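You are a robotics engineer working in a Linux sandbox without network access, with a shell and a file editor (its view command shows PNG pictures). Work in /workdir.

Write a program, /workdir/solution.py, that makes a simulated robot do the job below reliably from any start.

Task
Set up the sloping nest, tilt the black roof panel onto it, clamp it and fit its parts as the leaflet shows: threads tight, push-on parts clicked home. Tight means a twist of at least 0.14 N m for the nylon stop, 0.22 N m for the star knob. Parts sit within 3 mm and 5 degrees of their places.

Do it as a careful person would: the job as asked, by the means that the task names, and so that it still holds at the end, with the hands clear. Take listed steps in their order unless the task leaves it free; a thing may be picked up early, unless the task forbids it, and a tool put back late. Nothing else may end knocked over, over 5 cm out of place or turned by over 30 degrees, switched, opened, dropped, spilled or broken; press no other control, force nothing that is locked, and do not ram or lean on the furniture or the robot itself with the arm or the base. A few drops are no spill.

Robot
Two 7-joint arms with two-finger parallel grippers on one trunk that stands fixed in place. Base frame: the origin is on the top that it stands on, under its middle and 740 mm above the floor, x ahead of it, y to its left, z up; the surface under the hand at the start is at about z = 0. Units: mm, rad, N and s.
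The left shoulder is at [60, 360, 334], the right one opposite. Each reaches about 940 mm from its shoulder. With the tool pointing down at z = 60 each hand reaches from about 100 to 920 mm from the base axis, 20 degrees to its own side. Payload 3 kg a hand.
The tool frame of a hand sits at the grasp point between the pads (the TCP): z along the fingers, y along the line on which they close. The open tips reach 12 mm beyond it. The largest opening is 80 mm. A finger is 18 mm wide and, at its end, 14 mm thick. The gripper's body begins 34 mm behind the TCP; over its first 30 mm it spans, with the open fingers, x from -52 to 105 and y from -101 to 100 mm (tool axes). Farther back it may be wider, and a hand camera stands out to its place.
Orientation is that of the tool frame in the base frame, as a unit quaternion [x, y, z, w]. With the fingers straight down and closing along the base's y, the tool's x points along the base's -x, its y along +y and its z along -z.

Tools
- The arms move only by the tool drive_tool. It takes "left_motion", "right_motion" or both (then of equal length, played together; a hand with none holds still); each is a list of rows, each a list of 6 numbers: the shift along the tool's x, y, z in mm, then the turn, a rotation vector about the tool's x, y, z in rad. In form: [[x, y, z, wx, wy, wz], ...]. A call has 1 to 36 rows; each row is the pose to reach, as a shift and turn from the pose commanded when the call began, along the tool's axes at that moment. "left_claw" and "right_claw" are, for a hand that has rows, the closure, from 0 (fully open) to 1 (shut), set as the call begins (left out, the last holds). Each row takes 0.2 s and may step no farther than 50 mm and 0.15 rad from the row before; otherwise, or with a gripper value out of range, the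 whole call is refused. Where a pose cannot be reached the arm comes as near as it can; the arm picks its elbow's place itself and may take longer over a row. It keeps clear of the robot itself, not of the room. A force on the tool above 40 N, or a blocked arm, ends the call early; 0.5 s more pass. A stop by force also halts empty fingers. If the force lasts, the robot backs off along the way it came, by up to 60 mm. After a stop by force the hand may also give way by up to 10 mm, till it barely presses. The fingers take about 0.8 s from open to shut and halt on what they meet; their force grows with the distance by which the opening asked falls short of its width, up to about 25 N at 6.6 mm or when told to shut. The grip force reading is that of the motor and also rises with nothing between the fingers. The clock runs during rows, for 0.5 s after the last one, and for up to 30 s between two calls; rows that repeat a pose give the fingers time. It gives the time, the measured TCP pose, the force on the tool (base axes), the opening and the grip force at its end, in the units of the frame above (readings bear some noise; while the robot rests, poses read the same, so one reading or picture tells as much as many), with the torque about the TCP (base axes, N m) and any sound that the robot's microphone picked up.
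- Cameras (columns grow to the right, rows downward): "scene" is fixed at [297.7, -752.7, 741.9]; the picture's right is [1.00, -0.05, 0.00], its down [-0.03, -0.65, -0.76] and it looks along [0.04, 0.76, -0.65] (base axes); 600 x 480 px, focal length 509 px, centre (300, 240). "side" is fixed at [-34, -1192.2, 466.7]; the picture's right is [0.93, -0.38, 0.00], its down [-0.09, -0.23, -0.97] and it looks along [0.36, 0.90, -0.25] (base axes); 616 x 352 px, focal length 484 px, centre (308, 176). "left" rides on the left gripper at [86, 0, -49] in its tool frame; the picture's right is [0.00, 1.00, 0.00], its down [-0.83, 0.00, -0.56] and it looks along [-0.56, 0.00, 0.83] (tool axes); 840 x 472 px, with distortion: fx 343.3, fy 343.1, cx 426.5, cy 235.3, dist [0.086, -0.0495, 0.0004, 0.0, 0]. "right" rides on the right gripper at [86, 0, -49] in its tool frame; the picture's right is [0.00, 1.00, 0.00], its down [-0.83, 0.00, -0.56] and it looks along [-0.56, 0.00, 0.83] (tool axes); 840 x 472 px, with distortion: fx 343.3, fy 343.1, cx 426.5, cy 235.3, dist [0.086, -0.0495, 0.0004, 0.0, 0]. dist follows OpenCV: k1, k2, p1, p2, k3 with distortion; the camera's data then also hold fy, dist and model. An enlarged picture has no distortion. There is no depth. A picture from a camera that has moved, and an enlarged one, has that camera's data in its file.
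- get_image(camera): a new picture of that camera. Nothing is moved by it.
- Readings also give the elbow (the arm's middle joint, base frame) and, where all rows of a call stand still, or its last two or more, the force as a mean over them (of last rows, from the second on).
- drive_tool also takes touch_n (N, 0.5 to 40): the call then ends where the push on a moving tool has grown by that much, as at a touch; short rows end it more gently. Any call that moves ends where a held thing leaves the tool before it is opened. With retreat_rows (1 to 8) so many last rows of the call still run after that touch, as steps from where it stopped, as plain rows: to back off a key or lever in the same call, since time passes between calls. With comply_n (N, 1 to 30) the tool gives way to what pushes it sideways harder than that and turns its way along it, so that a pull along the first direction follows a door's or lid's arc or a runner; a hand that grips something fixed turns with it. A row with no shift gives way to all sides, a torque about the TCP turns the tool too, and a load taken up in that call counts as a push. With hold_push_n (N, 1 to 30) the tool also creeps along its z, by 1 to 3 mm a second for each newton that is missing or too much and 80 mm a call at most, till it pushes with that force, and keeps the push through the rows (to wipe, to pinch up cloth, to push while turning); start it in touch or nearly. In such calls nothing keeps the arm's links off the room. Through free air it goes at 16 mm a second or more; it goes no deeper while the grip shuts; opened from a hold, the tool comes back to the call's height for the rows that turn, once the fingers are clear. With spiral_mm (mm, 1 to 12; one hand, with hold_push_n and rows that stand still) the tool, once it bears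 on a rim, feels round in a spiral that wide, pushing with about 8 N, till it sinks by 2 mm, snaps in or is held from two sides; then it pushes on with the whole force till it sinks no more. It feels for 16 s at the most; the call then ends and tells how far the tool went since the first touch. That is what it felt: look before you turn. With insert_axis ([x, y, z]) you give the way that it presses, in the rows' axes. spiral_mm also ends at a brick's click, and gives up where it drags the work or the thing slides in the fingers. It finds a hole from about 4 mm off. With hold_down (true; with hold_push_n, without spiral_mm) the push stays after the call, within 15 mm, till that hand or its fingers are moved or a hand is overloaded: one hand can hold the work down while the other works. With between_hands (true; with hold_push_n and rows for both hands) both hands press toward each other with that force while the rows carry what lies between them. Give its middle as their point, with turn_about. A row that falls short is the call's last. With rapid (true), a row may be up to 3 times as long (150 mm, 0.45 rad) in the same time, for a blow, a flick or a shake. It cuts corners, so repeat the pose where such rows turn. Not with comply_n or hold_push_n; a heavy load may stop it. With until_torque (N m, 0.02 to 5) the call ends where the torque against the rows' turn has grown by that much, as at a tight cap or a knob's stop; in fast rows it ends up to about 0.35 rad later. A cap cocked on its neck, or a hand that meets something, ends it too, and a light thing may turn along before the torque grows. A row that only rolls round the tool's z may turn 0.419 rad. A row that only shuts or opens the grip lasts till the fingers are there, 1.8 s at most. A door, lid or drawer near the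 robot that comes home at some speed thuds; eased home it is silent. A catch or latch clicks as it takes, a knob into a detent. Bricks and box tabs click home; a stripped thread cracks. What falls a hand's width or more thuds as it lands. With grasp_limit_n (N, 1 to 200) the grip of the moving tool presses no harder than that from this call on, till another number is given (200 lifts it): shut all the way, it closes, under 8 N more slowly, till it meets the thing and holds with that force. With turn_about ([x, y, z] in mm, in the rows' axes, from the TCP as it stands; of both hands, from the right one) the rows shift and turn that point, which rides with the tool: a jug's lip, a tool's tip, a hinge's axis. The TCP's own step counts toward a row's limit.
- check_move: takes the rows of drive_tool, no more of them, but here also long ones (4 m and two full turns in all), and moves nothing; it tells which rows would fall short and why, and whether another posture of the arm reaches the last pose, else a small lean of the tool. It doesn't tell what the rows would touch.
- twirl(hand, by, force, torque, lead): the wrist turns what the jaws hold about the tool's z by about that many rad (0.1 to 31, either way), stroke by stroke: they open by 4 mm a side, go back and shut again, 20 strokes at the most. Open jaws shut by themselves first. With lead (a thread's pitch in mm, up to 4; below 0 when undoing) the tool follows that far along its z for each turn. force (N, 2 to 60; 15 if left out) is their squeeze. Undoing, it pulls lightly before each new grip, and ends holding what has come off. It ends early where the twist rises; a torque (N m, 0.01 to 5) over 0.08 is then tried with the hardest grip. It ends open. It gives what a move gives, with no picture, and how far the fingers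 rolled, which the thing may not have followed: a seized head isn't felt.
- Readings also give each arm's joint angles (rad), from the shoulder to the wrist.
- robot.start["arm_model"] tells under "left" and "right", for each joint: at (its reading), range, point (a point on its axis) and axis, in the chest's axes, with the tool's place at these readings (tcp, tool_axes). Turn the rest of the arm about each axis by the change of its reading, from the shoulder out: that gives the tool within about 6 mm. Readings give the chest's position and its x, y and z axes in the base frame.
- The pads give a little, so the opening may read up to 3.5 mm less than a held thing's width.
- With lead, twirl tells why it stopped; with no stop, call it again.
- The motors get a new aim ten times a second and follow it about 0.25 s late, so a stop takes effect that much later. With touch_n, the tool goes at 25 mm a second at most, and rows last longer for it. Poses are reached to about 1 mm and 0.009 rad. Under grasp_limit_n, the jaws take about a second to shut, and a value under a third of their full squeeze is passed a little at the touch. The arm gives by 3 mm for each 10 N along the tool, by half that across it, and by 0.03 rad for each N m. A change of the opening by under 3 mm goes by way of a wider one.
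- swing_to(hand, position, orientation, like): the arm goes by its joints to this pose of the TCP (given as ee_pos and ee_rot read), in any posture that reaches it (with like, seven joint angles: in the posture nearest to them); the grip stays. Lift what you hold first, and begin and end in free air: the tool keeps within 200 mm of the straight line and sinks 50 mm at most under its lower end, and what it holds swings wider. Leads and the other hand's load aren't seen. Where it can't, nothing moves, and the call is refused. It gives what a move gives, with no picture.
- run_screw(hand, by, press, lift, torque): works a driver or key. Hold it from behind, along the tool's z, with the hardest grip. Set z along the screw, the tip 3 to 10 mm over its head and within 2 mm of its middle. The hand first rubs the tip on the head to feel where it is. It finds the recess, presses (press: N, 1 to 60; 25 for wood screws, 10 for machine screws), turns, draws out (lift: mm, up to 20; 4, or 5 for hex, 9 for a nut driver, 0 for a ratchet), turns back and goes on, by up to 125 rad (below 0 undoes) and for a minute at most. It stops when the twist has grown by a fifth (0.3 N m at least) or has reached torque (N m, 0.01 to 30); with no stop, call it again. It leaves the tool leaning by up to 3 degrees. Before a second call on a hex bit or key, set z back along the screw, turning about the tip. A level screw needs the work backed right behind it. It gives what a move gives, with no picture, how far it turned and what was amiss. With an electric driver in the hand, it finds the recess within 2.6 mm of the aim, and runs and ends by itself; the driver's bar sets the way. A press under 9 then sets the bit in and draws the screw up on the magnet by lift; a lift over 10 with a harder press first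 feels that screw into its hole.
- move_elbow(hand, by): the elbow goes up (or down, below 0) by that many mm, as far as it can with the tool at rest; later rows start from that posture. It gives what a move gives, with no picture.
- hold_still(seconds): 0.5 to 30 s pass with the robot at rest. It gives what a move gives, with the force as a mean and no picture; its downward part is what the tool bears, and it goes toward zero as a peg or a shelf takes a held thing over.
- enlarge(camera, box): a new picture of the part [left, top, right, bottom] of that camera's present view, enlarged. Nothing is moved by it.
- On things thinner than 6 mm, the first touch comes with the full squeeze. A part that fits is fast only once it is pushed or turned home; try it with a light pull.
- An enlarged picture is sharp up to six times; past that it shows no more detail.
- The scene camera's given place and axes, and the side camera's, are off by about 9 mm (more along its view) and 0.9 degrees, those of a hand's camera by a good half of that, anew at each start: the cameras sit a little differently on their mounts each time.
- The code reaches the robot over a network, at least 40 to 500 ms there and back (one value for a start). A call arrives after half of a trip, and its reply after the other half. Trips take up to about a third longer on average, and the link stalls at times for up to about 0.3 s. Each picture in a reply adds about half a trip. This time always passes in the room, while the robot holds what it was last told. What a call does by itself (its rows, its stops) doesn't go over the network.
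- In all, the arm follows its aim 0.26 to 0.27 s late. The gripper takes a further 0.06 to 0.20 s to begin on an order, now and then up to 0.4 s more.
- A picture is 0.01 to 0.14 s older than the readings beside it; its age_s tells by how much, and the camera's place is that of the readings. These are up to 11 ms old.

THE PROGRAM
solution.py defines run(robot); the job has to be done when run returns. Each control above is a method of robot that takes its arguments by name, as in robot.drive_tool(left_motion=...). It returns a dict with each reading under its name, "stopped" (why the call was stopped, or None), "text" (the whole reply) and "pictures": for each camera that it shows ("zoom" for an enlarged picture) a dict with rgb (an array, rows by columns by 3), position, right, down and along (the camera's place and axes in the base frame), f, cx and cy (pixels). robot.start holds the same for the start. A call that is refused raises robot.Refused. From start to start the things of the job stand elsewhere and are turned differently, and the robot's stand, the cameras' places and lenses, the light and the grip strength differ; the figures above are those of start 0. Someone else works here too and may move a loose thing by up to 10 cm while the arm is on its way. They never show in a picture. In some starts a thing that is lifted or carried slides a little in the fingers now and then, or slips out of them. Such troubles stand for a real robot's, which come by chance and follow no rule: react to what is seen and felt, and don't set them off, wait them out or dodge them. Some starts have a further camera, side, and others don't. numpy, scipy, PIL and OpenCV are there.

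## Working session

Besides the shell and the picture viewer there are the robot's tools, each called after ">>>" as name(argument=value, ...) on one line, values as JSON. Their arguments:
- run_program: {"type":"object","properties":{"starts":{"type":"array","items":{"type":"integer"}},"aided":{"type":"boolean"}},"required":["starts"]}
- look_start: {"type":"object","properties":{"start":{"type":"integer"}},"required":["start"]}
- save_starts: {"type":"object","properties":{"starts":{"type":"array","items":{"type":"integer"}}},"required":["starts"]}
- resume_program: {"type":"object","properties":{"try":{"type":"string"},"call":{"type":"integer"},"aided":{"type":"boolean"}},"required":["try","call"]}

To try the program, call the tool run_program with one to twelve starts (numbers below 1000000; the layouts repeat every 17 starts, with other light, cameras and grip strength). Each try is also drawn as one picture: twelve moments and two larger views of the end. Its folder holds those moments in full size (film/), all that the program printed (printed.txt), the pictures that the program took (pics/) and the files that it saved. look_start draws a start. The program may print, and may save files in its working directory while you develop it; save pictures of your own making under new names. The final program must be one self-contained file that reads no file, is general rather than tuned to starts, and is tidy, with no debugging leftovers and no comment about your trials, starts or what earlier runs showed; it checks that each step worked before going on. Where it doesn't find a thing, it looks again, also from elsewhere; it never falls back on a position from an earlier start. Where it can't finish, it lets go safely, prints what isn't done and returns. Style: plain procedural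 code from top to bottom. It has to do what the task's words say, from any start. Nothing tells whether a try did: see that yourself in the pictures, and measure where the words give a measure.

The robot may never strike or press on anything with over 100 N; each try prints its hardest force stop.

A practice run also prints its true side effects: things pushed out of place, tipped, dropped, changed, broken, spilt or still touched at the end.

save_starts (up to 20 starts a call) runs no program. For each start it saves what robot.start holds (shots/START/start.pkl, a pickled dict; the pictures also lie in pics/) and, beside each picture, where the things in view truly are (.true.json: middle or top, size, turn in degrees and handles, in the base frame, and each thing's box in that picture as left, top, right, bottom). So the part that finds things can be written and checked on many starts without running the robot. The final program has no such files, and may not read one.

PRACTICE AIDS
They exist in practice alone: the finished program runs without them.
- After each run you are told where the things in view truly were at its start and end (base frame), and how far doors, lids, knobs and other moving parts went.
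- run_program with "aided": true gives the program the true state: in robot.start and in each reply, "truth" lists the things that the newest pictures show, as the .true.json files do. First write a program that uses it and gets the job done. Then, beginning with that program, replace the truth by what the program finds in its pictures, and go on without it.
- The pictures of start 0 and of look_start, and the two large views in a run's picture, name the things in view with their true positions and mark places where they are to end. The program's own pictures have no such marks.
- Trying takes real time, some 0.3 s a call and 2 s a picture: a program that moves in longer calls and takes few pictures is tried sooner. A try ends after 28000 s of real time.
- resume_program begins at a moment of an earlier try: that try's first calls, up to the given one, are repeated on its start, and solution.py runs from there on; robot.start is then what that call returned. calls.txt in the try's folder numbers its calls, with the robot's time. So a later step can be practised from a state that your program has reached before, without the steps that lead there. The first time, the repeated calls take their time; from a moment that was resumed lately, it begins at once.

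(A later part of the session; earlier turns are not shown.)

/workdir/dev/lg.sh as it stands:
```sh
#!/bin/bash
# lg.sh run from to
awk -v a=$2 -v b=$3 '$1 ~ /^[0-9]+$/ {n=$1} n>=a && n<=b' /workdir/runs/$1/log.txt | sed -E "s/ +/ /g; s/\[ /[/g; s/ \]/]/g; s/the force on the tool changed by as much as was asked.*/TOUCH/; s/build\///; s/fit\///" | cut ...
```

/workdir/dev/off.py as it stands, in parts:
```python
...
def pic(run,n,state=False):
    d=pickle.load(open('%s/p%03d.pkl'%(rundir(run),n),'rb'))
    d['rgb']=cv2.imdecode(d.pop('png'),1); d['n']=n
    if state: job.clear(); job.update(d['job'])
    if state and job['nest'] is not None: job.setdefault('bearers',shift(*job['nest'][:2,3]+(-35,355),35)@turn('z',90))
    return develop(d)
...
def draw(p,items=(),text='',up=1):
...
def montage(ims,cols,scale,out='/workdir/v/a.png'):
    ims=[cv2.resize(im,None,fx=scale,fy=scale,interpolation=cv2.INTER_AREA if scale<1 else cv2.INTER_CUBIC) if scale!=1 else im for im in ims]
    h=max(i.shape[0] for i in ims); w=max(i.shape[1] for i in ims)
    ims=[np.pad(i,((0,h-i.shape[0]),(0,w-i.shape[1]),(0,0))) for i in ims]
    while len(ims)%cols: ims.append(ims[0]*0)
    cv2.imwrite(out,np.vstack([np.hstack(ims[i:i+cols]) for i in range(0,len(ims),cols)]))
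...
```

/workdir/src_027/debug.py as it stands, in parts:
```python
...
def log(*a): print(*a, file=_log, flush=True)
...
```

>>> run_program(starts=[300,306,308,311,314,320,322,324,327,330,332,333])

```text
start 300: the program ran to its end; ended at 1586 s after 578 calls; force stops 0; side effects: none; picture: runs/027_start300/film.png
truly, at the start (base frame, mm): black roof panel middle [395.0, 405.0, 46.0], turned 0.0 degrees; clamp bar middle [211.0, -212.0, 7.0], turned -71.0 degrees; rail slider middle [427.0, -308.0, 18.0], turned -92.0 degrees; clamp bar middle [251.0, -325.0, 7.0], turned -112.0 degrees; rail slider middle [377.0, -372.0, 18.0], turned -79.0 degrees; rest pad middle [213.0, 193.0, 11.0], turned -93.0 degrees; rest pad middle [301.0, 138.0, 11.0], turned -87.0 degrees; rest pad middle [284.0, 71.0, 11.0], turned -128.0 degrees; rest pad middle [293.0, -45.0, 11.0], turned -61.0 degrees; nylon stop middle [346.0, -168.0, 26.0], turned -89.0 degrees; nylon stop middle [164.0, -72.0, 26.0], turned -102.0 degrees; star knob middle [289.0, -217.0, 15.0], turned -85.0 degrees; rail buffer middle [290.0, -167.0, 17.0], turned -110.0 degrees; drain spout middle [337.0, -210.0, 17.0], turned -104.0 degrees; star knob middle [308.0, -322.0, 15.0], turned -104.0 degrees; rail buffer middle [381.0, -224.0, 17.0], turned -92.0 degrees
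truly, at the end (base frame, mm): black roof panel middle [410.0, 50.0, 145.0], turned -90.0 degrees; clamp bar middle [408.0, 225.0, 148.0], turned 90.0 degrees; rail slider middle [365.0, 160.0, 135.0], turned 90.0 degrees; clamp bar middle [408.0, -126.0, 148.0], turned -89.0 degrees; rail slider middle [366.0, -61.0, 135.0], turned 90.0 degrees; rest pad middle [473.0, 160.0, 157.0], turned -105.0 degrees; rest pad middle [369.0, -60.0, 97.0], turned -156.0 degrees; rest pad middle [473.0, -60.0, 157.0], turned -57.0 degrees; rest pad middle [369.0, 160.0, 97.0], turned -25.0 degrees; nylon stop middle [312.0, -20.0, 81.0], turned -88.0 degrees; nylon stop middle [312.0, 120.0, 81.0], turned -77.0 degrees; star knob middle [398.0, -126.0, 167.0], turned -168.0 degrees; rail buffer middle [340.0, 160.0, 119.0], turned -69.0 degrees; drain spout middle [342.0, -16.0, 120.0], turned 32.0 degrees; star knob middle [398.0, 226.0, 167.0], turned 11.0 degrees; rail buffer middle [340.0, -60.0, 119.0], turned -176.0 degrees
The module is built.

start 306: the program ran to its end; ended at 1600 s after 637 calls; force stops 0; side effects: none; picture: runs/027_start306/film.png
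truly, at the start (base frame, mm): black roof panel middle [395.0, 405.0, 46.0], turned 0.0 degrees; clamp bar middle [194.0, -102.0, 7.0], turned -106.0 degrees; rail slider middle [413.0, -352.0, 18.0], turned -126.0 degrees; clamp bar middle [252.0, -316.0, 7.0], turned -80.0 degrees; rail slider middle [306.0, -306.0, 18.0], turned -101.0 degrees; rest pad middle [161.0, 163.0, 11.0], turned -95.0 degrees; rest pad middle [295.0, 133.0, 11.0], turned -78.0 degrees; rest pad middle [216.0, 150.0, 11.0], turned -64.0 degrees; rest pad middle [211.0, 50.0, 11.0], turned -63.0 degrees; nylon stop middle [205.0, -38.0, 26.0], turned -115.0 degrees; nylon stop middle [272.0, -118.0, 26.0], turned -94.0 degrees; star knob middle [319.0, -200.0, 15.0], turned -109.0 degrees; rail buffer middle [508.0, -207.0, 17.0], turned -67.0 degrees; drain spout middle [444.0, -216.0, 17.0], turned -80.0 degrees; star knob middle [206.0, -175.0, 15.0], turned -117.0 degrees; rail buffer middle [312.0, -256.0, 17.0], turned -61.0 degrees
truly, at the end (base frame, mm): black roof panel middle [410.0, 51.0, 145.0], turned -90.0 degrees; clamp bar middle [408.0, 226.0, 148.0], turned 89.0 degrees; rail slider middle [365.0, 161.0, 135.0], turned -90.0 degrees; clamp bar middle [408.0, -126.0, 148.0], turned -90.0 degrees; rail slider middle [365.0, -59.0, 135.0], turned 90.0 degrees; rest pad middle [473.0, 160.0, 157.0], turned -33.0 degrees; rest pad middle [369.0, -60.0, 97.0], turned -157.0 degrees; rest pad middle [473.0, -60.0, 157.0], turned -2.0 degrees; rest pad middle [369.0, 160.0, 97.0], turned -66.0 degrees; nylon stop middle [312.0, 120.0, 81.0], turned -105.0 degrees; nylon stop middle [312.0, -20.0, 81.0], turned -139.0 degrees; star knob middle [398.0, -126.0, 167.0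], turned -108.0 degrees; rail buffer middle [340.0, 161.0, 119.0], turned -61.0 degrees; drain spout middle [342.0, -15.0, 120.0], turned 43.0 degrees; star knob middle [398.0, 226.0, 167.0], turned -169.0 degrees; rail buffer middle [340.0, -59.0, 119.0], turned -165.0 degrees
The module is built.

start 308: the program ran to its end; ended at 626 s after 255 calls; force stops 0; side effects: none; picture: runs/027_start308/film.png
truly, at the start (base frame, mm): black roof panel middle [395.0, 405.0, 46.0], turned 0.0 degrees; clamp bar middle [187.0, -177.0, 7.0], turned -100.0 degrees; rail slider middle [376.0, -323.0, 18.0], turned -103.0 degrees; clamp bar middle [191.0, -254.0, 7.0], turned -82.0 degrees; rail slider middle [298.0, -379.0, 18.0], turned -101.0 degrees; rest pad middle [295.0, 88.0, 11.0], turned -78.0 degrees; rest pad middle [267.0, 242.0, 11.0], turned -66.0 degrees; rest pad middle [210.0, 144.0, 11.0], turned -81.0 degrees; rest pad middle [259.0, 37.0, 11.0], turned -71.0 degrees; nylon stop middle [254.0, -36.0, 26.0], turned -57.0 degrees; nylon stop middle [197.0, -43.0, 26.0], turned -80.0 degrees; star knob middle [220.0, -98.0, 15.0], turned -68.0 degrees; rail buffer middle [302.0, -144.0, 17.0], turned -92.0 degrees; drain spout middle [477.0, -174.0, 17.0], turned -64.0 degrees; star knob middle [301.0, -248.0, 15.0], turned -69.0 degrees; rail buffer middle [389.0, -278.0, 17.0], turned -125.0 degrees
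truly, at the end (base frame, mm): black roof panel middle [344.0, 129.0, 136.0], turned -58.0 degrees; clamp bar middle [187.0, -177.0, 7.0], turned -100.0 degrees; rail slider middle [376.0, -323.0, 18.0], turned -103.0 degrees; clamp bar middle [191.0, -254.0, 7.0], turned -82.0 degrees; rail slider middle [298.0, -379.0, 18.0], turned -101.0 degrees; rest pad middle [369.0, 160.0, 97.0], turned -80.0 degrees; rest pad middle [473.0, -60.0, 157.0], turned -6.0 degrees; rest pad middle [473.0, 160.0, 157.0], turned -4.0 degrees; rest pad middle [369.0, -60.0, 97.0], turned 56.0 degrees; nylon stop middle [312.0, 120.0, 81.0], turned -26.0 degrees; nylon stop middle [312.0, -20.0, 81.0], turned -71.0 degrees; star knob middle [220.0, -98.0, 15.0], turned -68.0 degrees; rail buffer middle [302.0, -144.0, 17.0], turned -92.0 degrees; drain spout middle [477.0, -174.0, 17.0], turned -64.0 degrees; star knob middle [301.0, -248.0, 15.0], turned -69.0 degrees; rail buffer middle [389.0, -278.0, 17.0], turned -125.0 degrees
Not finished: the roof panel was not found. Not fitted: clamp bar, clamp bar, star knob, star knob, rail buffer, rail buffer, rail slider, rail slider, drain spout, drain spout, motor, control box.

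start 311: the program ran to its end; ended at 1616 s after 619 calls; force stops 0; side effects: none; picture: runs/027_start311/film.png
truly, at the start (base frame, mm): black roof panel middle [395.0, 405.0, 46.0], turned 0.0 degrees; clamp bar middle [297.0, -108.0, 7.0], turned -114.0 degrees; rail slider middle [345.0, -355.0, 18.0], turned -104.0 degrees; clamp bar middle [228.0, -324.0, 7.0], turned -84.0 degrees; rail slider middle [425.0, -375.0, 18.0], turned -111.0 degrees; rest pad middle [272.0, 195.0, 11.0], turned -80.0 degrees; rest pad middle [184.0, 49.0, 11.0], turned -116.0 degrees; rest pad middle [267.0, 145.0, 11.0], turned -71.0 degrees; rest pad middle [288.0, 61.0, 11.0], turned -110.0 degrees; nylon stop middle [270.0, -29.0, 26.0], turned -117.0 degrees; nylon stop middle [225.0, -127.0, 26.0], turned -115.0 degrees; star knob middle [295.0, -191.0, 15.0], turned -104.0 degrees; rail buffer middle [364.0, -183.0, 17.0], turned -109.0 degrees; drain spout middle [452.0, -208.0, 17.0], turned -70.0 degrees; star knob middle [328.0, -296.0, 15.0], turned -100.0 degrees; rail buffer middle [373.0, -300.0, 17.0], turned -80.0 degrees
truly, at the end (base frame, mm): black roof panel middle [410.0, 50.0, 145.0], turned -90.0 degrees; clamp bar middle [408.0, -126.0, 148.0], turned -90.0 degrees; rail slider middle [365.0, -61.0, 135.0], turned 90.0 degrees; clamp bar middle [408.0, 225.0, 148.0], turned 90.0 degrees; rail slider middle [366.0, 160.0, 135.0], turned -90.0 degrees; rest pad middle [369.0, 160.0, 97.0], turned -54.0 degrees; rest pad middle [473.0, 160.0, 157.0], turned -47.0 degrees; rest pad middle [473.0, -60.0, 157.0], turned -4.0 degrees; rest pad middle [369.0, -60.0, 97.0], turned 11.0 degrees; nylon stop middle [312.0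, 120.0, 81.0], turned -76.0 degrees; nylon stop middle [312.0, -20.0, 81.0], turned -169.0 degrees; star knob middle [398.0, -126.0, 167.0], turned -166.0 degrees; rail buffer middle [340.0, -60.0, 119.0], turned 72.0 degrees; drain spout middle [342.0, -16.0, 120.0], turned 64.0 degrees; star knob middle [398.0, 226.0, 167.0], turned 5.0 degrees; rail buffer middle [340.0, 160.0, 119.0], turned 128.0 degrees
pick failed rest pad
The module is built.

start 314: the program ran to its end; ended at 1629 s after 594 calls; force stops 0; side effects: none; picture: runs/027_start314/film.png
truly, at the start (base frame, mm): black roof panel middle [395.0, 505.0, 46.0], turned 0.0 degrees; clamp bar middle [270.0, -103.0, 7.0], turned -115.0 degrees; rail slider middle [351.0, -227.0, 18.0], turned -99.0 degrees; clamp bar middle [220.0, -236.0, 7.0], turned -107.0 degrees; rail slider middle [437.0, -320.0, 18.0], turned -108.0 degrees; rest pad middle [156.0, 244.0, 11.0], turned -124.0 degrees; rest pad middle [289.0, 346.0, 11.0], turned -72.0 degrees; rest pad middle [303.0, 115.0, 11.0], turned -80.0 degrees; rest pad middle [192.0, 182.0, 11.0], turned -85.0 degrees; nylon stop middle [199.0, 129.0, 26.0], turned -82.0 degrees; nylon stop middle [282.0, -30.0, 26.0], turned -78.0 degrees; star knob middle [204.0, -31.0, 15.0], turned -81.0 degrees; rail buffer middle [396.0, -112.0, 17.0], turned -127.0 degrees; drain spout middle [455.0, -103.0, 17.0], turned -108.0 degrees; star knob middle [281.0, -208.0, 15.0], turned -101.0 degrees; rail buffer middle [497.0, -106.0, 17.0], turned -110.0 degrees
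truly, at the end (base frame, mm): black roof panel middle [410.0, 151.0, 145.0], turned -90.0 degrees; clamp bar middle [408.0, 325.0, 148.0], turned 90.0 degrees; rail slider middle [366.0, 41.0, 135.0], turned 90.0 degrees; clamp bar middle [408.0, -25.0, 148.0], turned -90.0 degrees; rail slider middle [365.0, 261.0, 135.0], turned -90.0 degrees; rest pad middle [473.0, 40.0, 157.0], turned -72.0 degrees; rest pad middle [369.0, 260.0, 97.0], turned -25.0 degrees; rest pad middle [369.0, 40.0, 97.0], turned -93.0 degrees; rest pad middle [473.0, 260.0, 157.0], turned -106.0 degrees; nylon stop middle [312.0, 220.0, 81.0], turned -93.0 degrees; nylon stop middle [312.0, 80.0, 81.0], turned 36.0 degrees; star knob middle [398.0, 326.0, 167.0], turned -108.0 degrees; rail buffer middle [340.0, 261.0, 119.0], turned -122.0 degrees; drain spout middle [342.0, 85.0, 120.0], turned 27.0 degrees; star knob middle [398.0, -26.0, 167.0], turned -122.0 degrees; rail buffer middle [340.0, 41.0, 119.0], turned 79.0 degrees
pick failed rest pad
Not finished: a control box was not seen in its place at the last look. Not fitted: nothing.

start 320: the program ran to its end; ended at 467 s after 245 calls; force stops 0; side effects: none; picture: runs/027_start320/film.png
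truly, at the start (base frame, mm): black roof panel middle [345.0, 555.0, 46.0], turned 0.0 degrees; clamp bar middle [193.0, -63.0, 7.0], turned -71.0 degrees; rail slider middle [295.0, -167.0, 18.0], turned -63.0 degrees; clamp bar middle [76.0, -54.0, 7.0], turned -83.0 degrees; rail slider middle [348.0, -274.0, 18.0], turned -108.0 degrees; rest pad middle [140.0, 253.0, 11.0], turned -107.0 degrees; rest pad middle [220.0, 411.0, 11.0], turned -113.0 degrees; rest pad middle [211.0, 306.0, 11.0], turned -121.0 degrees; rest pad middle [222.0, 237.0, 11.0], turned -82.0 degrees; nylon stop middle [144.0, 179.0, 26.0], turned -80.0 degrees; nylon stop middle [189.0, 121.0, 26.0], turned -92.0 degrees; star knob middle [177.0, 29.0, 15.0], turned -88.0 degrees; rail buffer middle [318.0, -22.0, 17.0], turned -122.0 degrees; drain spout middle [263.0, -32.0, 17.0], turned -116.0 degrees; star knob middle [251.0, -91.0, 15.0], turned -124.0 degrees; rail buffer middle [343.0, -87.0, 17.0], turned -108.0 degrees
truly, at the end (base frame, mm): black roof panel middle [345.0, 555.0, 46.0], turned 0.0 degrees; clamp bar middle [193.0, -63.0, 7.0], turned -71.0 degrees; rail slider middle [295.0, -167.0, 18.0], turned -63.0 degrees; clamp bar middle [76.0, -54.0, 7.0], turned -83.0 degrees; rail slider middle [348.0, -274.0, 18.0], turned -108.0 degrees; rest pad middle [423.0, 90.0, 157.0], turned -75.0 degrees; rest pad middle [785.0, 596.0, 13.0], turned -72.0 degrees; rest pad middle [319.0, 310.0, 97.0], turned -87.0 degrees; rest pad middle [423.0, 310.0, 157.0], turned -75.0 degrees; nylon stop middle [144.0, 179.0, 26.0], turned -80.0 degrees; nylon stop middle [189.0, 121.0, 26.0], turned -92.0 degrees; star knob middle [177.0, 29.0, 15.0], turned -88.0 degrees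; rail buffer middle [318.0, -22.0, 17.0], turned -122.0 degrees; drain spout middle [263.0, -32.0, 17.0], turned -116.0 degrees; star knob middle [251.0, -91.0, 15.0], turned -124.0 degrees; rail buffer middle [343.0, -87.0, 17.0], turned -108.0 degrees
Not finished: a rest pad was not found. Not fitted: rest pad, nylon stop, nylon stop, clamp bar, clamp bar, star knob, star knob, rail buffer, rail buffer, rail slider, rail slider, drain spout, drain spout, motor, control box.

start 322: the program ran to its end; ended at 1652 s after 584 calls; force stops 0; side effects: none; picture: runs/027_start322/film.png
truly, at the start (base frame, mm): black roof panel middle [395.0, 405.0, 46.0], turned 0.0 degrees; clamp bar middle [265.0, -193.0, 7.0], turned -127.0 degrees; rail slider middle [308.0, -300.0, 18.0], turned -80.0 degrees; clamp bar middle [241.0, -282.0, 7.0], turned -80.0 degrees; rail slider middle [365.0, -393.0, 18.0], turned -78.0 degrees; rest pad middle [291.0, 171.0, 11.0], turned -78.0 degrees; rest pad middle [235.0, 164.0, 11.0], turned -60.0 degrees; rest pad middle [299.0, 97.0, 11.0], turned -92.0 degrees; rest pad middle [226.0, 12.0, 11.0], turned -69.0 degrees; nylon stop middle [260.0, -64.0, 26.0], turned -61.0 degrees; nylon stop middle [190.0, -112.0, 26.0], turned -122.0 degrees; star knob middle [268.0, -121.0, 15.0], turned -125.0 degrees; rail buffer middle [378.0, -184.0, 17.0], turned -80.0 degrees; drain spout middle [376.0, -221.0, 17.0], turned -73.0 degrees; star knob middle [330.0, -217.0, 15.0], turned -95.0 degrees; rail buffer middle [392.0, -259.0, 17.0], turned -95.0 degrees
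truly, at the end (base frame, mm): black roof panel middle [410.0, 51.0, 145.0], turned -90.0 degrees; clamp bar middle [408.0, -125.0, 148.0], turned -90.0 degrees; rail slider middle [365.0, -60.0, 135.0], turned -90.0 degrees; clamp bar middle [408.0, 225.0, 148.0], turned 90.0 degrees; rail slider middle [365.0, 161.0, 135.0], turned -90.0 degrees; rest pad middle [369.0, 160.0, 97.0], turned -4.0 degrees; rest pad middle [473.0, 160.0, 157.0], turned 12.0 degrees; rest pad middle [369.0, -60.0, 97.0], turned -165.0 degrees; rest pad middle [473.0, -60.0, 157.0], turned -41.0 degrees; nylon stop middle [312.0, -20.0, 81.0], turned -73.0 degrees; nylon stop middle [312.0, 120.0, 81.0], turned -145.0 degrees; star knob middle [398.0, -126.0, 167.0], turned -110.0 degrees; rail buffer middle [340.0, -59.0, 119.0], turned 82.0 degrees; drain spout middle [342.0, -15.0, 120.0], turned 60.0 degrees; star knob middle [398.0, 226.0, 167.0], turned -107.0 degrees; rail buffer middle [340.0, 161.0, 119.0], turned -5.0 degrees
pick failed clamp bar
The module is built.

start 324: the program ran to its end; ended at 2050 s after 707 calls; force stops 0; side effects: none; picture: runs/027_start324/film.png
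truly, at the start (base frame, mm): black roof panel middle [345.0, 555.0, 46.0], turned 0.0 degrees; clamp bar middle [203.0, -20.0, 7.0], turned -121.0 degrees; rail slider middle [296.0, -157.0, 18.0], turned -80.0 degrees; clamp bar middle [138.0, -40.0, 7.0], turned -99.0 degrees; rail slider middle [351.0, -264.0, 18.0], turned -94.0 degrees; rest pad middle [211.0, 398.0, 11.0], turned -74.0 degrees; rest pad middle [220.0, 305.0, 11.0], turned -91.0 degrees; rest pad middle [220.0, 224.0, 11.0], turned -84.0 degrees; rest pad middle [154.0, 152.0, 11.0], turned -89.0 degrees; nylon stop middle [217.0, 86.0, 26.0], turned -113.0 degrees; nylon stop middle [118.0, 103.0, 26.0], turned -104.0 degrees; star knob middle [269.0, -56.0, 15.0], turned -74.0 degrees; rail buffer middle [318.0, -24.0, 17.0], turned -95.0 degrees; drain spout middle [456.0, -17.0, 17.0], turned -93.0 degrees; star knob middle [231.0, -134.0, 15.0], turned -80.0 degrees; rail buffer middle [320.0, -119.0, 17.0], turned -65.0 degrees
truly, at the end (base frame, mm): black roof panel middle [360.0, 201.0, 145.0], turned -90.0 degrees; clamp bar middle [358.0, 375.0, 148.0], turned 90.0 degrees; rail slider middle [315.0, 310.0, 135.0], turned -90.0 degrees; clamp bar middle [358.0, 25.0, 148.0], turned -89.0 degrees; rail slider middle [315.0, 90.0, 135.0], turned 90.0 degrees; rest pad middle [319.0, 310.0, 97.0], turned 167.0 degrees; rest pad middle [319.0, 90.0, 97.0], turned -126.0 degrees; rest pad middle [423.0, 310.0, 157.0], turned -84.0 degrees; rest pad middle [423.0, 90.0, 157.0], turned -27.0 degrees; nylon stop middle [262.0, 130.0, 81.0], turned -63.0 degrees; nylon stop middle [262.0, 270.0, 81.0], turned -122.0 degrees; star knob middle [348.0, 376.0, 167.0], turned -108.0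 degrees; rail buffer middle [290.0, 91.0, 119.0], turned 81.0 degrees; drain spout middle [292.0, 135.0, 120.0], turned 42.0 degrees; star knob middle [348.0, 24.0, 167.0], turned -108.0 degrees; rail buffer middle [290.0, 311.0, 119.0], turned -171.0 degrees
The module is built.

start 327: the program ran to its end; ended at 1685 s after 610 calls; force stops 0; side effects: none; picture: runs/027_start327/film.png
truly, at the start (base frame, mm): black roof panel middle [345.0, 455.0, 46.0], turned 0.0 degrees; clamp bar middle [172.0, -146.0, 7.0], turned -120.0 degrees; rail slider middle [370.0, -251.0, 18.0], turned -92.0 degrees; clamp bar middle [213.0, -265.0, 7.0], turned -71.0 degrees; rail slider middle [375.0, -310.0, 18.0], turned -75.0 degrees; rest pad middle [97.0, 185.0, 11.0], turned -75.0 degrees; rest pad middle [164.0, 184.0, 11.0], turned -63.0 degrees; rest pad middle [239.0, 164.0, 11.0], turned -71.0 degrees; rest pad middle [248.0, 77.0, 11.0], turned -122.0 degrees; nylon stop middle [176.0, -8.0, 26.0], turned -98.0 degrees; nylon stop middle [154.0, -70.0, 26.0], turned -52.0 degrees; star knob middle [225.0, -65.0, 15.0], turned -64.0 degrees; rail buffer middle [307.0, -122.0, 17.0], turned -66.0 degrees; drain spout middle [436.0, -205.0, 17.0], turned -126.0 degrees; star knob middle [275.0, -193.0, 15.0], turned -122.0 degrees; rail buffer middle [434.0, -147.0, 17.0], turned -75.0 degrees
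truly, at the end (base frame, mm): black roof panel middle [360.0, 101.0, 145.0], turned -90.0 degrees; clamp bar middle [358.0, 276.0, 148.0], turned 90.0 degrees; rail slider middle [316.0, 212.0, 135.0], turned 90.0 degrees; clamp bar middle [358.0, -75.0, 148.0], turned -90.0 degrees; rail slider middle [316.0, -8.0, 135.0], turned 90.0 degrees; rest pad middle [423.0, -10.0, 157.0], turned -78.0 degrees; rest pad middle [423.0, 210.0, 157.0], turned 17.0 degrees; rest pad middle [319.0, 210.0, 97.0], turned -83.0 degrees; rest pad middle [319.0, -10.0, 97.0], turned -163.0 degrees; nylon stop middle [262.0, 170.0, 81.0], turned -91.0 degrees; nylon stop middle [262.0, 30.0, 81.0], turned -49.0 degrees; star knob middle [348.0, 276.0, 167.0], turned 126.0 degrees; rail buffer middle [290.0, -9.0, 119.0], turned -73.0 degrees; drain spout middle [292.0, 167.0, 120.0], turned 46.0 degrees; star knob middle [348.0, -76.0, 167.0], turned -171.0 degrees; rail buffer middle [290.0, 211.0, 119.0], turned -69.0 degrees
The module is built.

start 330: the program ran to its end; ended at 2188 s after 799 calls; force stops 0; side effects: none; picture: runs/027_start330/film.png
truly, at the start (base frame, mm): black roof panel middle [345.0, 555.0, 46.0], turned 0.0 degrees; clamp bar middle [223.0, -51.0, 7.0], turned -94.0 degrees; rail slider middle [332.0, -187.0, 18.0], turned -96.0 degrees; clamp bar middle [110.0, -98.0, 7.0], turned -94.0 degrees; rail slider middle [450.0, -292.0, 18.0], turned -70.0 degrees; rest pad middle [202.0, 413.0, 11.0], turned -83.0 degrees; rest pad middle [174.0, 298.0, 11.0], turned -122.0 degrees; rest pad middle [238.0, 339.0, 11.0], turned -113.0 degrees; rest pad middle [238.0, 182.0, 11.0], turned -57.0 degrees; nylon stop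 middle [158.0, 96.0, 26.0], turned -61.0 degrees; nylon stop middle [183.0, 29.0, 26.0], turned -57.0 degrees; star knob middle [275.0, -36.0, 15.0], turned -90.0 degrees; rail buffer middle [360.0, -73.0, 17.0], turned -81.0 degrees; drain spout middle [308.0, -87.0, 17.0], turned -57.0 degrees; star knob middle [189.0, -147.0, 15.0], turned -119.0 degrees; rail buffer middle [435.0, -68.0, 17.0], turned -85.0 degrees
truly, at the end (base frame, mm): black roof panel middle [360.0, 201.0, 145.0], turned -90.0 degrees; clamp bar middle [358.0, 24.0, 148.0], turned -90.0 degrees; rail slider middle [315.0, 91.0, 135.0], turned 90.0 degrees; clamp bar middle [358.0, 376.0, 148.0], turned 90.0 degrees; rail slider middle [315.0, 312.0, 135.0], turned 90.0 degrees; rest pad middle [319.0, 90.0, 97.0], turned -124.0 degrees; rest pad middle [319.0, 310.0, 97.0], turned -64.0 degrees; rest pad middle [423.0, 90.0, 157.0], turned 150.0 degrees; rest pad middle [423.0, 310.0, 157.0], turned -59.0 degrees; nylon stop middle [262.0, 270.0, 81.0], turned -19.0 degrees; nylon stop middle [262.0, 130.0, 81.0], turned 55.0 degrees; star knob middle [348.0, 24.0, 167.0], turned -56.0 degrees; rail buffer middle [290.0, 91.0, 119.0], turned -46.0 degrees; drain spout middle [292.0, 267.0, 120.0], turned -80.0 degrees; star knob middle [348.0, 376.0, 167.0], turned -178.0 degrees; rail buffer middle [290.0, 311.0, 119.0], turned -75.0 degrees
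pick failed rest pad
pick failed rest pad
pick failed rest pad
pick failed rest pad
pick failed rest pad
pick failed rest pad
pick failed rest pad
pick failed rest pad
pick failed rest pad
pick failed rest pad
The module is built.

start 332: the program ran to its end; ended at 1884 s after 613 calls; force stops 0; side effects: none; picture: runs/027_start332/film.png
truly, at the start (base frame, mm): black roof panel middle [345.0, 455.0, 46.0], turned 0.0 degrees; clamp bar middle [139.0, -114.0, 7.0], turned -90.0 degrees; rail slider middle [414.0, -329.0, 18.0], turned -75.0 degrees; clamp bar middle [189.0, -177.0, 7.0], turned -104.0 degrees; rail slider middle [444.0, -392.0, 18.0], turned -79.0 degrees; rest pad middle [246.0, 161.0, 11.0], turned -80.0 degrees; rest pad middle [204.0, 221.0, 11.0], turned -102.0 degrees; rest pad middle [162.0, 117.0, 11.0], turned -110.0 degrees; rest pad middle [209.0, 23.0, 11.0], turned -55.0 degrees; nylon stop middle [248.0, 114.0, 26.0], turned -85.0 degrees; nylon stop middle [131.0, 56.0, 26.0], turned -98.0 degrees; star knob middle [238.0, -108.0, 15.0], turned -98.0 degrees; rail buffer middle [360.0, -156.0, 17.0], turned -120.0 degrees; drain spout middle [407.0, -119.0, 17.0], turned -82.0 degrees; star knob middle [262.0, -164.0, 15.0], turned -86.0 degrees; rail buffer middle [361.0, -258.0, 17.0], turned -73.0 degrees
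truly, at the end (base frame, mm): black roof panel middle [360.0, 100.0, 145.0], turned -90.0 degrees; clamp bar middle [358.0, 276.0, 148.0], turned 90.0 degrees; rail slider middle [315.0, -10.0, 135.0], turned 90.0 degrees; clamp bar middle [358.0, -76.0, 148.0], turned -90.0 degrees; rail slider middle [316.0, 210.0, 135.0], turned 90.0 degrees; rest pad middle [423.0, 210.0, 157.0], turned -28.0 degrees; rest pad middle [423.0, -10.0, 157.0], turned -75.0 degrees; rest pad middle [319.0, 210.0, 97.0], turned -39.0 degrees; nylon stop middle [262.0, 30.0, 81.0], turned -117.0 degrees; nylon stop middle [262.0, 170.0, 81.0], turned -45.0 degrees; star knob middle [348.0, -76.0, 167.0], turned -168.0 degrees; rail buffer middle [290.0, -10.0, 119.0], turned 69.0 degrees; drain spout middle [292.0, 34.0, 120.0], turned -42.0 degrees; star knob middle [348.0, 276.0, 167.0], turned -107.0 degrees; rail buffer middle [290.0, 210.0, 119.0], turned 176.0 degrees; drain spout middle [292.0, 166.0, 120.0], turned -45.0 degrees
The module is built.

start 333: the program ran to its end; ended at 2039 s after 836 calls; force stops 1, the hardest at 40 N; side effects: none; picture: runs/027_start333/film.png
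truly, at the start (base frame, mm): black roof panel middle [345.0, 455.0, 46.0], turned 0.0 degrees; clamp bar middle [197.0, -188.0, 7.0], turned -89.0 degrees; rail slider middle [393.0, -289.0, 18.0], turned -59.0 degrees; clamp bar middle [192.0, -279.0, 7.0], turned -86.0 degrees; rail slider middle [310.0, -359.0, 18.0], turned -83.0 degrees; rest pad middle [138.0, 176.0, 11.0], turned -70.0 degrees; rest pad middle [197.0, 262.0, 11.0], turned -105.0 degrees; rest pad middle [218.0, 155.0, 11.0], turned -114.0 degrees; rest pad middle [192.0, 76.0, 11.0], turned -60.0 degrees; nylon stop middle [164.0, -20.0, 26.0], turned -63.0 degrees; nylon stop middle [100.0, 39.0, 26.0], turned -98.0 degrees; star knob middle [284.0, -162.0, 15.0], turned -62.0 degrees; rail buffer middle [345.0, -127.0, 17.0], turned -90.0 degrees; drain spout middle [422.0, -175.0, 17.0], turned -73.0 degrees; star knob middle [189.0, -111.0, 15.0], turned -77.0 degrees; rail buffer middle [358.0, -183.0, 17.0], turned -60.0 degrees
truly, at the end (base frame, mm): black roof panel middle [360.0, 100.0, 145.0], turned -90.0 degrees; clamp bar middle [358.0, 276.0, 148.0], turned 90.0 degrees; rail slider middle [316.0, 211.0, 135.0], turned -90.0 degrees; clamp bar middle [358.0, -76.0, 148.0], turned -90.0 degrees; rail slider middle [316.0, -10.0, 135.0], turned -90.0 degrees; rest pad middle [319.0, -10.0, 97.0], turned -60.0 degrees; rest pad middle [423.0, -10.0, 157.0], turned -73.0 degrees; rest pad middle [319.0, 210.0, 97.0], turned -117.0 degrees; rest pad middle [423.0, 210.0, 157.0], turned 6.0 degrees; nylon stop middle [262.0, 170.0, 81.0], turned -66.0 degrees; nylon stop middle [262.0, 30.0, 81.0], turned -91.0 degrees; star knob middle [348.0, -76.0, 167.0], turned -76.0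 degrees; rail buffer middle [290.0, -10.0, 119.0], turned 113.0 degrees; drain spout middle [292.0, 166.0, 120.0], turned 62.0 degrees; star knob middle [348.0, 276.0, 167.0], turned -107.0 degrees; rail buffer middle [290.0, 210.0, 119.0], turned -93.0 degrees
pick failed rest pad
pick failed rest pad
pick failed clamp bar
pick failed clamp bar
pick failed star knob
pick failed control box
The module is built.
```

```bash
cd /workdir; cat > dev/cnt.sh <<'EOF'
for d in /workdir/runs/$1*; do echo "${d##*/} snaps $(grep -E '^[0-9]' $d/log.txt | grep -o 'heard: [^]]*' | grep -o snap | wc -l) pops $(grep -E '^[0-9]' $d/log.txt | grep -o 'heard: [^]]*' | grep -o pop | wc -l) thuds $(grep -c thud $d/log.txt) torque $(grep -c 'rose to the torque' $d/log.txt)"; done
EOF
bash dev/cnt.sh 027; python dev/ev.py '027*' | grep -v ": relay$" | cut -c1-230 | head -70; n=$(grep -n "lift_panel" runs/027_start308/log.txt | head -1 | cut -d: -f1); sed -n "$((n+7)),+24p" runs/027_start308/log.txt | cut -c1-200
```

```text
027_start300 snaps 10 pops 0 thuds 0 torque 8
027_start306 snaps 10 pops 0 thuds 0 torque 8
027_start308 snaps 4 pops 0 thuds 0 torque 4
027_start311 snaps 10 pops 0 thuds 0 torque 8
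027_start314 snaps 10 pops 0 thuds 0 torque 8
027_start320 snaps 3 pops 0 thuds 1 torque 0
027_start322 snaps 10 pops 0 thuds 0 torque 8
027_start324 snaps 10 pops 0 thuds 0 torque 8
027_start327 snaps 10 pops 0 thuds 0 torque 8
027_start330 snaps 10 pops 0 thuds 0 torque 8
027_start332 snaps 10 pops 0 thuds 0 torque 8
027_start333 snaps 10 pops 0 thuds 0 torque 8
== 027_start300
== 027_start306
301 d bar [179,40,0,0,0,120] r c0.0: NOTRAVEL; relay
== 027_start308
191 d stop [197,-44,0,0,0,8] l c0.0: 235 anel/carry_panel/drive the held thing left the tool; t
== 027_start311
73 d pad [184,48,0,0,0,8] r c0.0: gone
266 d bar [179,40,0,0,0,120] r c0.0: NOTRAVEL; relay
312 d bar [181,40,0,0,0,-90] r c0.0: NOTRAVEL; relay
== 027_start314
95 d pad [156,245,0,0,0,1] r c0.0: gone
== 027_start320
145 a pad [220,411,0,0,0,11] l c0.0: 160 build/fit/pick/drive the arm was blocked (arm near t; relay
162 d pad [440,-80,0,0,0,0] r c0.0: 162 /set_down/travel/drive the arm was blocked (arm near t; 163 /set_down/travel/drive the arm was blocked (arm near t; 164 /set_down/travel/drive the arm was blocked (arm near t; 168 ravel/swin
== 027_start322
238 d bar [265,-194,0,0,0,143] r c0.0: 251 build/fit/pick/drive the held thing left the tool; t
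== 027_start324
== 027_start327
== 027_start330
107 d pad [500,-220,0,0,0,-120] r c0.0: NOTRAVEL; relay
138 a pad [174,298,0,0,0,13] r c0.0: 142 CANNOT ["right hand would fall short: row 5 (row 5: the arm would meet the robot's body; short by 5.0 mm and 0.0 rad; no clear posture reaches the last pose
143 a pad [174,298,0,0,0,13] r c0.0: 146 CANNOT ["right hand would fall short: row 5 (row 5: the arm would meet the robot's body; short by 9.0 mm and 0.0 rad; no clear posture reaches the last pose
147 a pad [174,298,0,0,0,13] r c0.0: 150 CANNOT ["right hand would fall short: row 5 (row 5: the arm would meet the robot's body; short by 4.0 mm and 0.0 rad; another posture of the arm reaches the
151 a pad [174,298,0,0,0,13] r c0.0: 154 CANNOT ["right hand would fall short: row 5 (row 5: the arm would meet the robot's body; short by 9.0 mm and 0.0 rad; no clear posture reaches the last pose
155 a pad [174,298,0,0,0,13] l c0.0: 162 CANNOT ["left hand would fall short: row 5 (row 5: the arm would meet the robot's body; short by 8.0 mm and 0.0 rad; no clear posture reaches the last pose 
163 a pad [174,298,0,0,0,13] r c0.0: 170 CANNOT ["right hand would fall short: row 5 (row 5: the arm would meet the robot's body; short by 8.0 mm and 0.0 rad; no clear posture reaches the last pose
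171 a pad [174,298,0,0,0,13] l c0.0: 178 CANNOT ["left hand would fall short: row 5 (row 5: the arm would meet the robot's body; short by 7.0 mm and 0.0 rad; no clear posture reaches the last pose 
179 a pad [174,298,0,0,0,13] r c0.0: 187 CANNOT ["right hand would fall short: row 5 (row 5: the arm would meet the robot's body; short by 7.0 mm and 0.0 rad; no clear posture reaches the last pose
188 a pad [202,414,0,0,0,-2] r c0.0: 199 build/fit/pick/drive the held thing left the tool; t
214 a pad [174,298,0,0,0,13] r c0.0: 218 CANNOT ["right hand would fall short: row 5 (row 5: the arm would meet the robot's body; short by 8.0 mm and 0.0 rad; no clear posture reaches the last pose
262 a pad [203,417,0,0,0,10] l c0.0: 274 fit/pick/reach/drive the force on the tool changed b; relay
278 d pad [500,-220,0,0,0,150] r c0.0: 278 ravel/swing/swing_once LEFT; (rest)
== 027_start332
144 d pad [180,-20,0,0,0,-150] r c0.0: NOTRAVEL; relay
== 027_start333
95 d pad [138,176,0,0,0,-1] r c0.0: 106 ravel/swing/swing_once LEFT
205 d pad [620,-240,0,0,0,90] r c0.0: 216 ravel/swing/swing_once LEFT
256 d pad [200,40,0,0,0,-90] r c0.0: NOTRAVEL; relay
400 a bar [192,-280,0,0,0,-177] l c0.0: 412 build/fit/pick/drive the held thing left the tool; t
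423 a bar [190,-282,0,0,0,-171] l c0.0: slid [-7.9,-0.3,3.2,0.1,32.2,0.1]; relay
444 a bar [627,-241,11,90,90,-90] r c0.0: slid [9.4,-0.1,-6.8,-0.0,-0.0,-0.0]; relay
463 d bar [161,80,0,0,0,-60] r c0.0: NOTRAVEL; relay
472 d bar [161,80,0,0,0,-60] r c0.0: gone
522 d knob [189,-111,0,0,0,12] r c0.0: gone
789 d box [462,-316,0,0,0,164] r c0.0: 799 build/fit/pick/drive the held thing left the tool; t
230 556.2 build/place_panel/lift_panel/drive l {'touch_n': 2.5} [376.4 480.3  49.5] F [-0.6 -0.1  0.2] M [-0.02 -0.02  0.  ] w 71.4 0.0 ['stopped in row 12 (left hand): the force on the tool changed b
231 557.7 place_panel/lift_panel/set_fingers/stay l {'left_claw': 1.0} [375.7 480.1  50.1] F [-0.1 -1.3 -6.5] M [0.33 0.09 0.  ] w 61.2 24.9 
232 559.5 build/place_panel/lift_panel/drive l  [375.9 481.1  63.4] F [-0.1  1.2  5.7] M [-0.4   0.11 -0.02] w 61.1 25.2 
233 562.4 build/place_panel/carry_panel/drive l  [421.9 553.9 114.7] F [0.1 0.6 5.7] M [-0.4   0.07 -0.03] w 61.1 25.5 
234 569.2 build/place_panel/carry_panel/drive l  [498.5 500.3 265. ] F [-0.5 -2.5  5.3] M [-0.29  0.1   0.07] w 61.1 24.9 
235 575.3 build/place_panel/carry_panel/drive l  [497.6 138.  261.4] F [0.2 0.1 0.3] M [-0.   -0.04  0.02] w 0.0 19.8 ['stopped in row 28 (left hand): the held thing left the tool; the commanded pose 
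236 576.9 build/place_panel/set_fingers/stay l {'left_claw': 0.11} [497.1 138.1 260.8] F [1.2 0.2 1.1] M [ 0.03 -0.05 -0.02] w 70.5 0.0 
237 578.7 build/place_panel/drive l  [484.7 138.3 328.2] F [ 0.3 -0.4  0.2] M [-0.01  0.01  0.  ] w 70.5 0.1 
238 581.2 look/travel/swing/swing_once l  [438.7 405.2 345.9] F [-0.3 -0.7 -0.4] M [0.01 0.   0.01] w 70.5 0.0 
239 582.2 look_down/look/set_fingers/stay l {'left_claw': 0.0} [438.6 405.2 345.9] F [-0.8  0.5  0.5] M [ 0.01 -0.01  0.02] w 79.7 0.0 
240 PIC 39 place_panel/find_panel/look_down/look
  = fit_panel (<[395.1 356.4  28.5] [-0.9  0.7  0. ]>, 0.21) 0.4s
241 589.2 look/travel/swing/swing_once l  [459.3  50.  446.7] F [-0.6 -0.1  0.4] M [-0.01  0.    0.02] w 79.7 0.1 
242 590.0 look_down/look/set_fingers/stay l {'left_claw': 0.0} [459.3  50.5 446.6] F [-0.2 -0.1  0.3] M [-0.01  0.02  0.01] w 79.7 0.2 
243 PIC 40 place_panel/find_panel/look_down/look
  = fit_panel (<[354.9 129.8  93.7] [  13.4   23.6 -146.3]>, 0.3) 0.4s
244 597.7 look/travel/swing/swing_once l  [474.4 500.2 345.4] F [-0.5  0.6  0. ] M [-0.05 -0.01 -0.02] w 79.7 0.0 
245 599.3 look_down/look/set_fingers/stay l {'left_claw': 0.0} [473.6 500.5 345.2] F [-0.4 -0.1 -0.3] M [-0.03  0.03  0.01] w 79.7 0.0 
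246 PIC 41 place_panel/find_panel/look_down/look
  = fit_panel (<[395.4 377.1  31.5] [ 0.6 -2.2 -0.1]>, 0.17) 0.4s
247 605.8 look/travel/swing/swing_once l  [353.  350.1 345.7] F [ 0.8  0.5 -0.9] M [0.01 0.04 0.02] w 79.7 0.1 
248 606.6 look_down/look/set_fingers/stay l {'left_claw': 0.0} [353.3 350.3 345.7] F [-0.5  1.   1. ] M [ 0.01 -0.   -0.04] w 79.7 0.1 
249 PIC 42 place_panel/find_panel/look_down/look
  = fit_panel (<[392.5 353.2  32.3] [  1.6   0.3 179.2]>, 0.16) 0.3s
250 613.6 look/travel/swing/swing_once l  [563.4 380.5 345.6] F [ 0.7  1.  -0.1] M [-0.02 -0.04 -0.03] w 79.7 0.0 
```

```bash
cd /workdir && grep PIC runs/027_start308/log.txt | tail -6;  grep PIC runs/027_start314/log.txt | tail -4; grep "seen control" runs/027_start314/log.txt
```

```text
228 PIC 38 build/place_panel/lift_panel
240 PIC 39 place_panel/find_panel/look_down/look
243 PIC 40 place_panel/find_panel/look_down/look
246 PIC 41 place_panel/find_panel/look_down/look
249 PIC 42 place_panel/find_panel/look_down/look
252 PIC 43 place_panel/find_panel/look_down/look
574 PIC 81 fit/fasten/in_hand/in_hand
582 PIC 82 build/fit
585 PIC 83 build/nest_views/look_down/look
591 PIC 84 build/nest_views/look_down/look
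   seen control box 0 > {'snap': 10, 'pop': 0}
   seen control box 4 > {'snap': 10, 'pop': 0}
```

```bash
cd /workdir && cat > /tmp/a.py <<'EOF'
exec(open('/workdir/dev/off.py').read().split("if __name__")[0])
ims=[draw(pic('027_start308',40)),draw(pic('027_start308',42))]
f=sorted(glob.glob('/workdir/runs/027_start308/film/*.png'))[-1]; ims.append(cv2.imread(f))
ims.append(draw(pic('027_start314',84)))
montage(ims,2,0.8)
EOF
python /tmp/a.py; dev/lg.sh 027_start320 143 172 300
```

```text
143 260.4 fasten/withdraw/drive r [299.2 310.9 158.7] F [0.5 -0.4 0.4] M [-0.02 -0.03 -0.04] w 38.1 0.0 
144 PIC 28 fit
 seen rest pad 0 > {'snap': 3, 'pop': 0}
 = plan_direct None 5.6s
 = plan_any {{rest pad <[219.5 411. 0.1] [0. -0. 10.6]>} left cost 0.0 grasp <[1.3 -1.3 26.2] [180. -14. 135.]> q[1.29 0.47 -1.47 2.85 -2.56 -0.44 1.85]} 9.0s
145 277.7 make_room/travel/swing/swing_once r [607.7 97.6 506.1] F [-0.1 -0.7 -0.3] M [-0.03 -0.04 -0.] w 38.1 0.0 
146 279.4 make_room/travel/swing/swing_once r [689. -368.2 716.9] F [0.3 0.4 0.7] M [0. 0.04 0.] w 38.1 0.0 
147 281.2 make_room/travel/swing/swing_once r [553.3 -775.9 536.3] F [0.5 0.1 0.4] M [0.02 -0.01 -0.02] w 38.1 0.1 
148 282.8 make_room/travel/swing/swing_once r [234.4 -947.9 318.] F [0.7 -0.2 -0.2] M [-0.01 -0.03 0.02] w 38.1 0.2 
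149 284.3 pick/set_fingers/stay l {'left_claw': 0.57} [236.8 948.6 318.7] F [-0.3 0.3 0.2] M [-0.03 0.01 0.02] w 34.2 0.0 
150 287.6 pick/travel/swing/swing_once l [184.8 1041. 363.2] F [0.5 0.1 -0.2] M [-0. 0. -0.01] w 34.2 0.0 
151 289.8 pick/travel/swing/swing_once l [242.6 1019.9 398.3] F [-0.5 -0. 0.5] M [0.03 -0.02 -0.] w 34.2 0.1 
152 291.3 pick/travel/swing/swing_once l [445.4 718.2 268.7] F [-0.7 -0. 0.3] M [0.02 0.04 0.02] w 34.2 0.0 
153 292.8 pick/travel/swing/swing_once l [319.9 462.4 120.7] F [-0.9 0.6 -1.1] M [0.02 0.03 -0.03] w 34.2 0.1 
154 294.2 pick/travel/swing/swing_once l [225.8 403.9 95.1] F [-0.3 -0.1 -0.9] M [0.02 -0.02 -0.04] w 34.2 0.0 
156 PIC 29 pick
 = confirm <[219.2 410.6 0.1] [-0. -0. 10.6]> 0.1s
157 297.0 pick/drive l {'touch_n': 6} [223.3 405.9 57.3] F [0.5 0.2 -0.5] M [0.01 -0.02 -0.03] w 34.2 0.0 
158 299.2 pick/drive l {'touch_n': 6} [221.2 409.9 26.3] F [0.8 -0.6 -0.1] M [-0.02 -0.01 0.02] w 34.2 0.1 
159 300.3 pick/set_fingers/stay l {'left_claw': 1.0} [221.1 409.9 26.5] F [0.7 -0.8 -0.5] M [0.02 -0.02 -0.01] w 26.7 28.9 
160 301.2 pick/drive l [221.2 410. 26.5] F [0.4 -0.8 -0.1] M [-0.03 -0.03 -0.02] w 26.7 28.6 ["stopped in row 2 (left hand): the arm was blocked (arm near the robot's body); the commanded pose is now the m"]
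161 PIC 30 set_down/in_hand/in_hand
 in hand <[0. -0.4 -0.1] [-0. 0. -0.]>
 = plan_direct {{rest pad <[440. -80. 0.1] [0. 0. 0.]>} right cost 0.0 grasp <[0. 0. 16.] [180. 0. -105.]> q[0.63 0.26 0. 2.49 -0. 0.39 -0.67]} 1.2s
162 310.8 set_down/travel/drive l {'touch_n': 10} [221.4 410.2 27.1] F [0. -0.7 -0.5] M [-0.02 -0.02 -0.02] w 27.2 28.7 ["stopped in row 2 (left hand): the arm was blocked (arm near the robot's body); the commanded pose is now the m"]
163 318.0 set_down/travel/drive l {'touch_n': 10} [221.3 410.2 27.2] F [-0.5 0.5 -0.6] M [-0.01 -0.04 -0.01] w 27.2 29.5 ["stopped in row 1 (left hand): the arm was blocked (arm near the robot's body); the commanded pose is now the m"]
164 325.8 set_down/travel/drive l {'touch_n': 10} [221.3 410.2 27.1] F [1. 0.4 0.6] M [0. 0. 0.] w 27.0 29.3 ["stopped in row 1 (left hand): the arm was blocked (arm near the robot's body); the commanded pose is now the m"]
165 334.2 set_down/travel/swing/swing_once l [238.9 380. 81.4] F [1. 0.2 -0.2] M [-0.02 0.02 0.03] w 27.0 29.0 
166 336.6 set_down/travel/swing/swing_once l [489.2 656.2 375.3] F [-0.3 -1. -0.3] M [-0.01 0. 0.01] w 27.0 28.9 
167 338.2 set_down/travel/swing/swing_once l [543.9 564.5 248.6] F [0.7 -0.1 0.2] M [-0.04 -0.01 -0.03] w 27.0 28.8 
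168 340.2 set_down/travel/swing/swing_once l [582.2 414.8 268.5] F [0.2 -0.8 0.8] M [-0.02 -0.01 -0.01] w 0.1 21.4 ['heard: thud', 'stopped (left hand): the held thing left the tool; the commanded pose is now the measured one']
169 341.9 look/travel/swing/swing_once l [582.2 415.2 299.7] F [-0.5 1. 1.1] M [-0.04 -0.03 -0.01] w 0.1 21.9 
170 343.9 look/travel/swing/swing_once l [611.3 564.4 364.6] F [0.1 -0.4 -0.2] M [0. -0.02 -0.01] w 0.1 21.5 
171 346.0 look/travel/swing/swing_once l [570.8 461.3 300.6] F [-0.2 -0.3 -0.] M [-0. 0.02 -0.02] w 0.1 22.0 
172 347.7 look_down/look/set_fingers/stay l {'left_claw': 0.0} [570.7 461.4 300.7] F [0. 0.3 0.7] M [0.01 0.03 -0.02] w 79.8 0.1 
```

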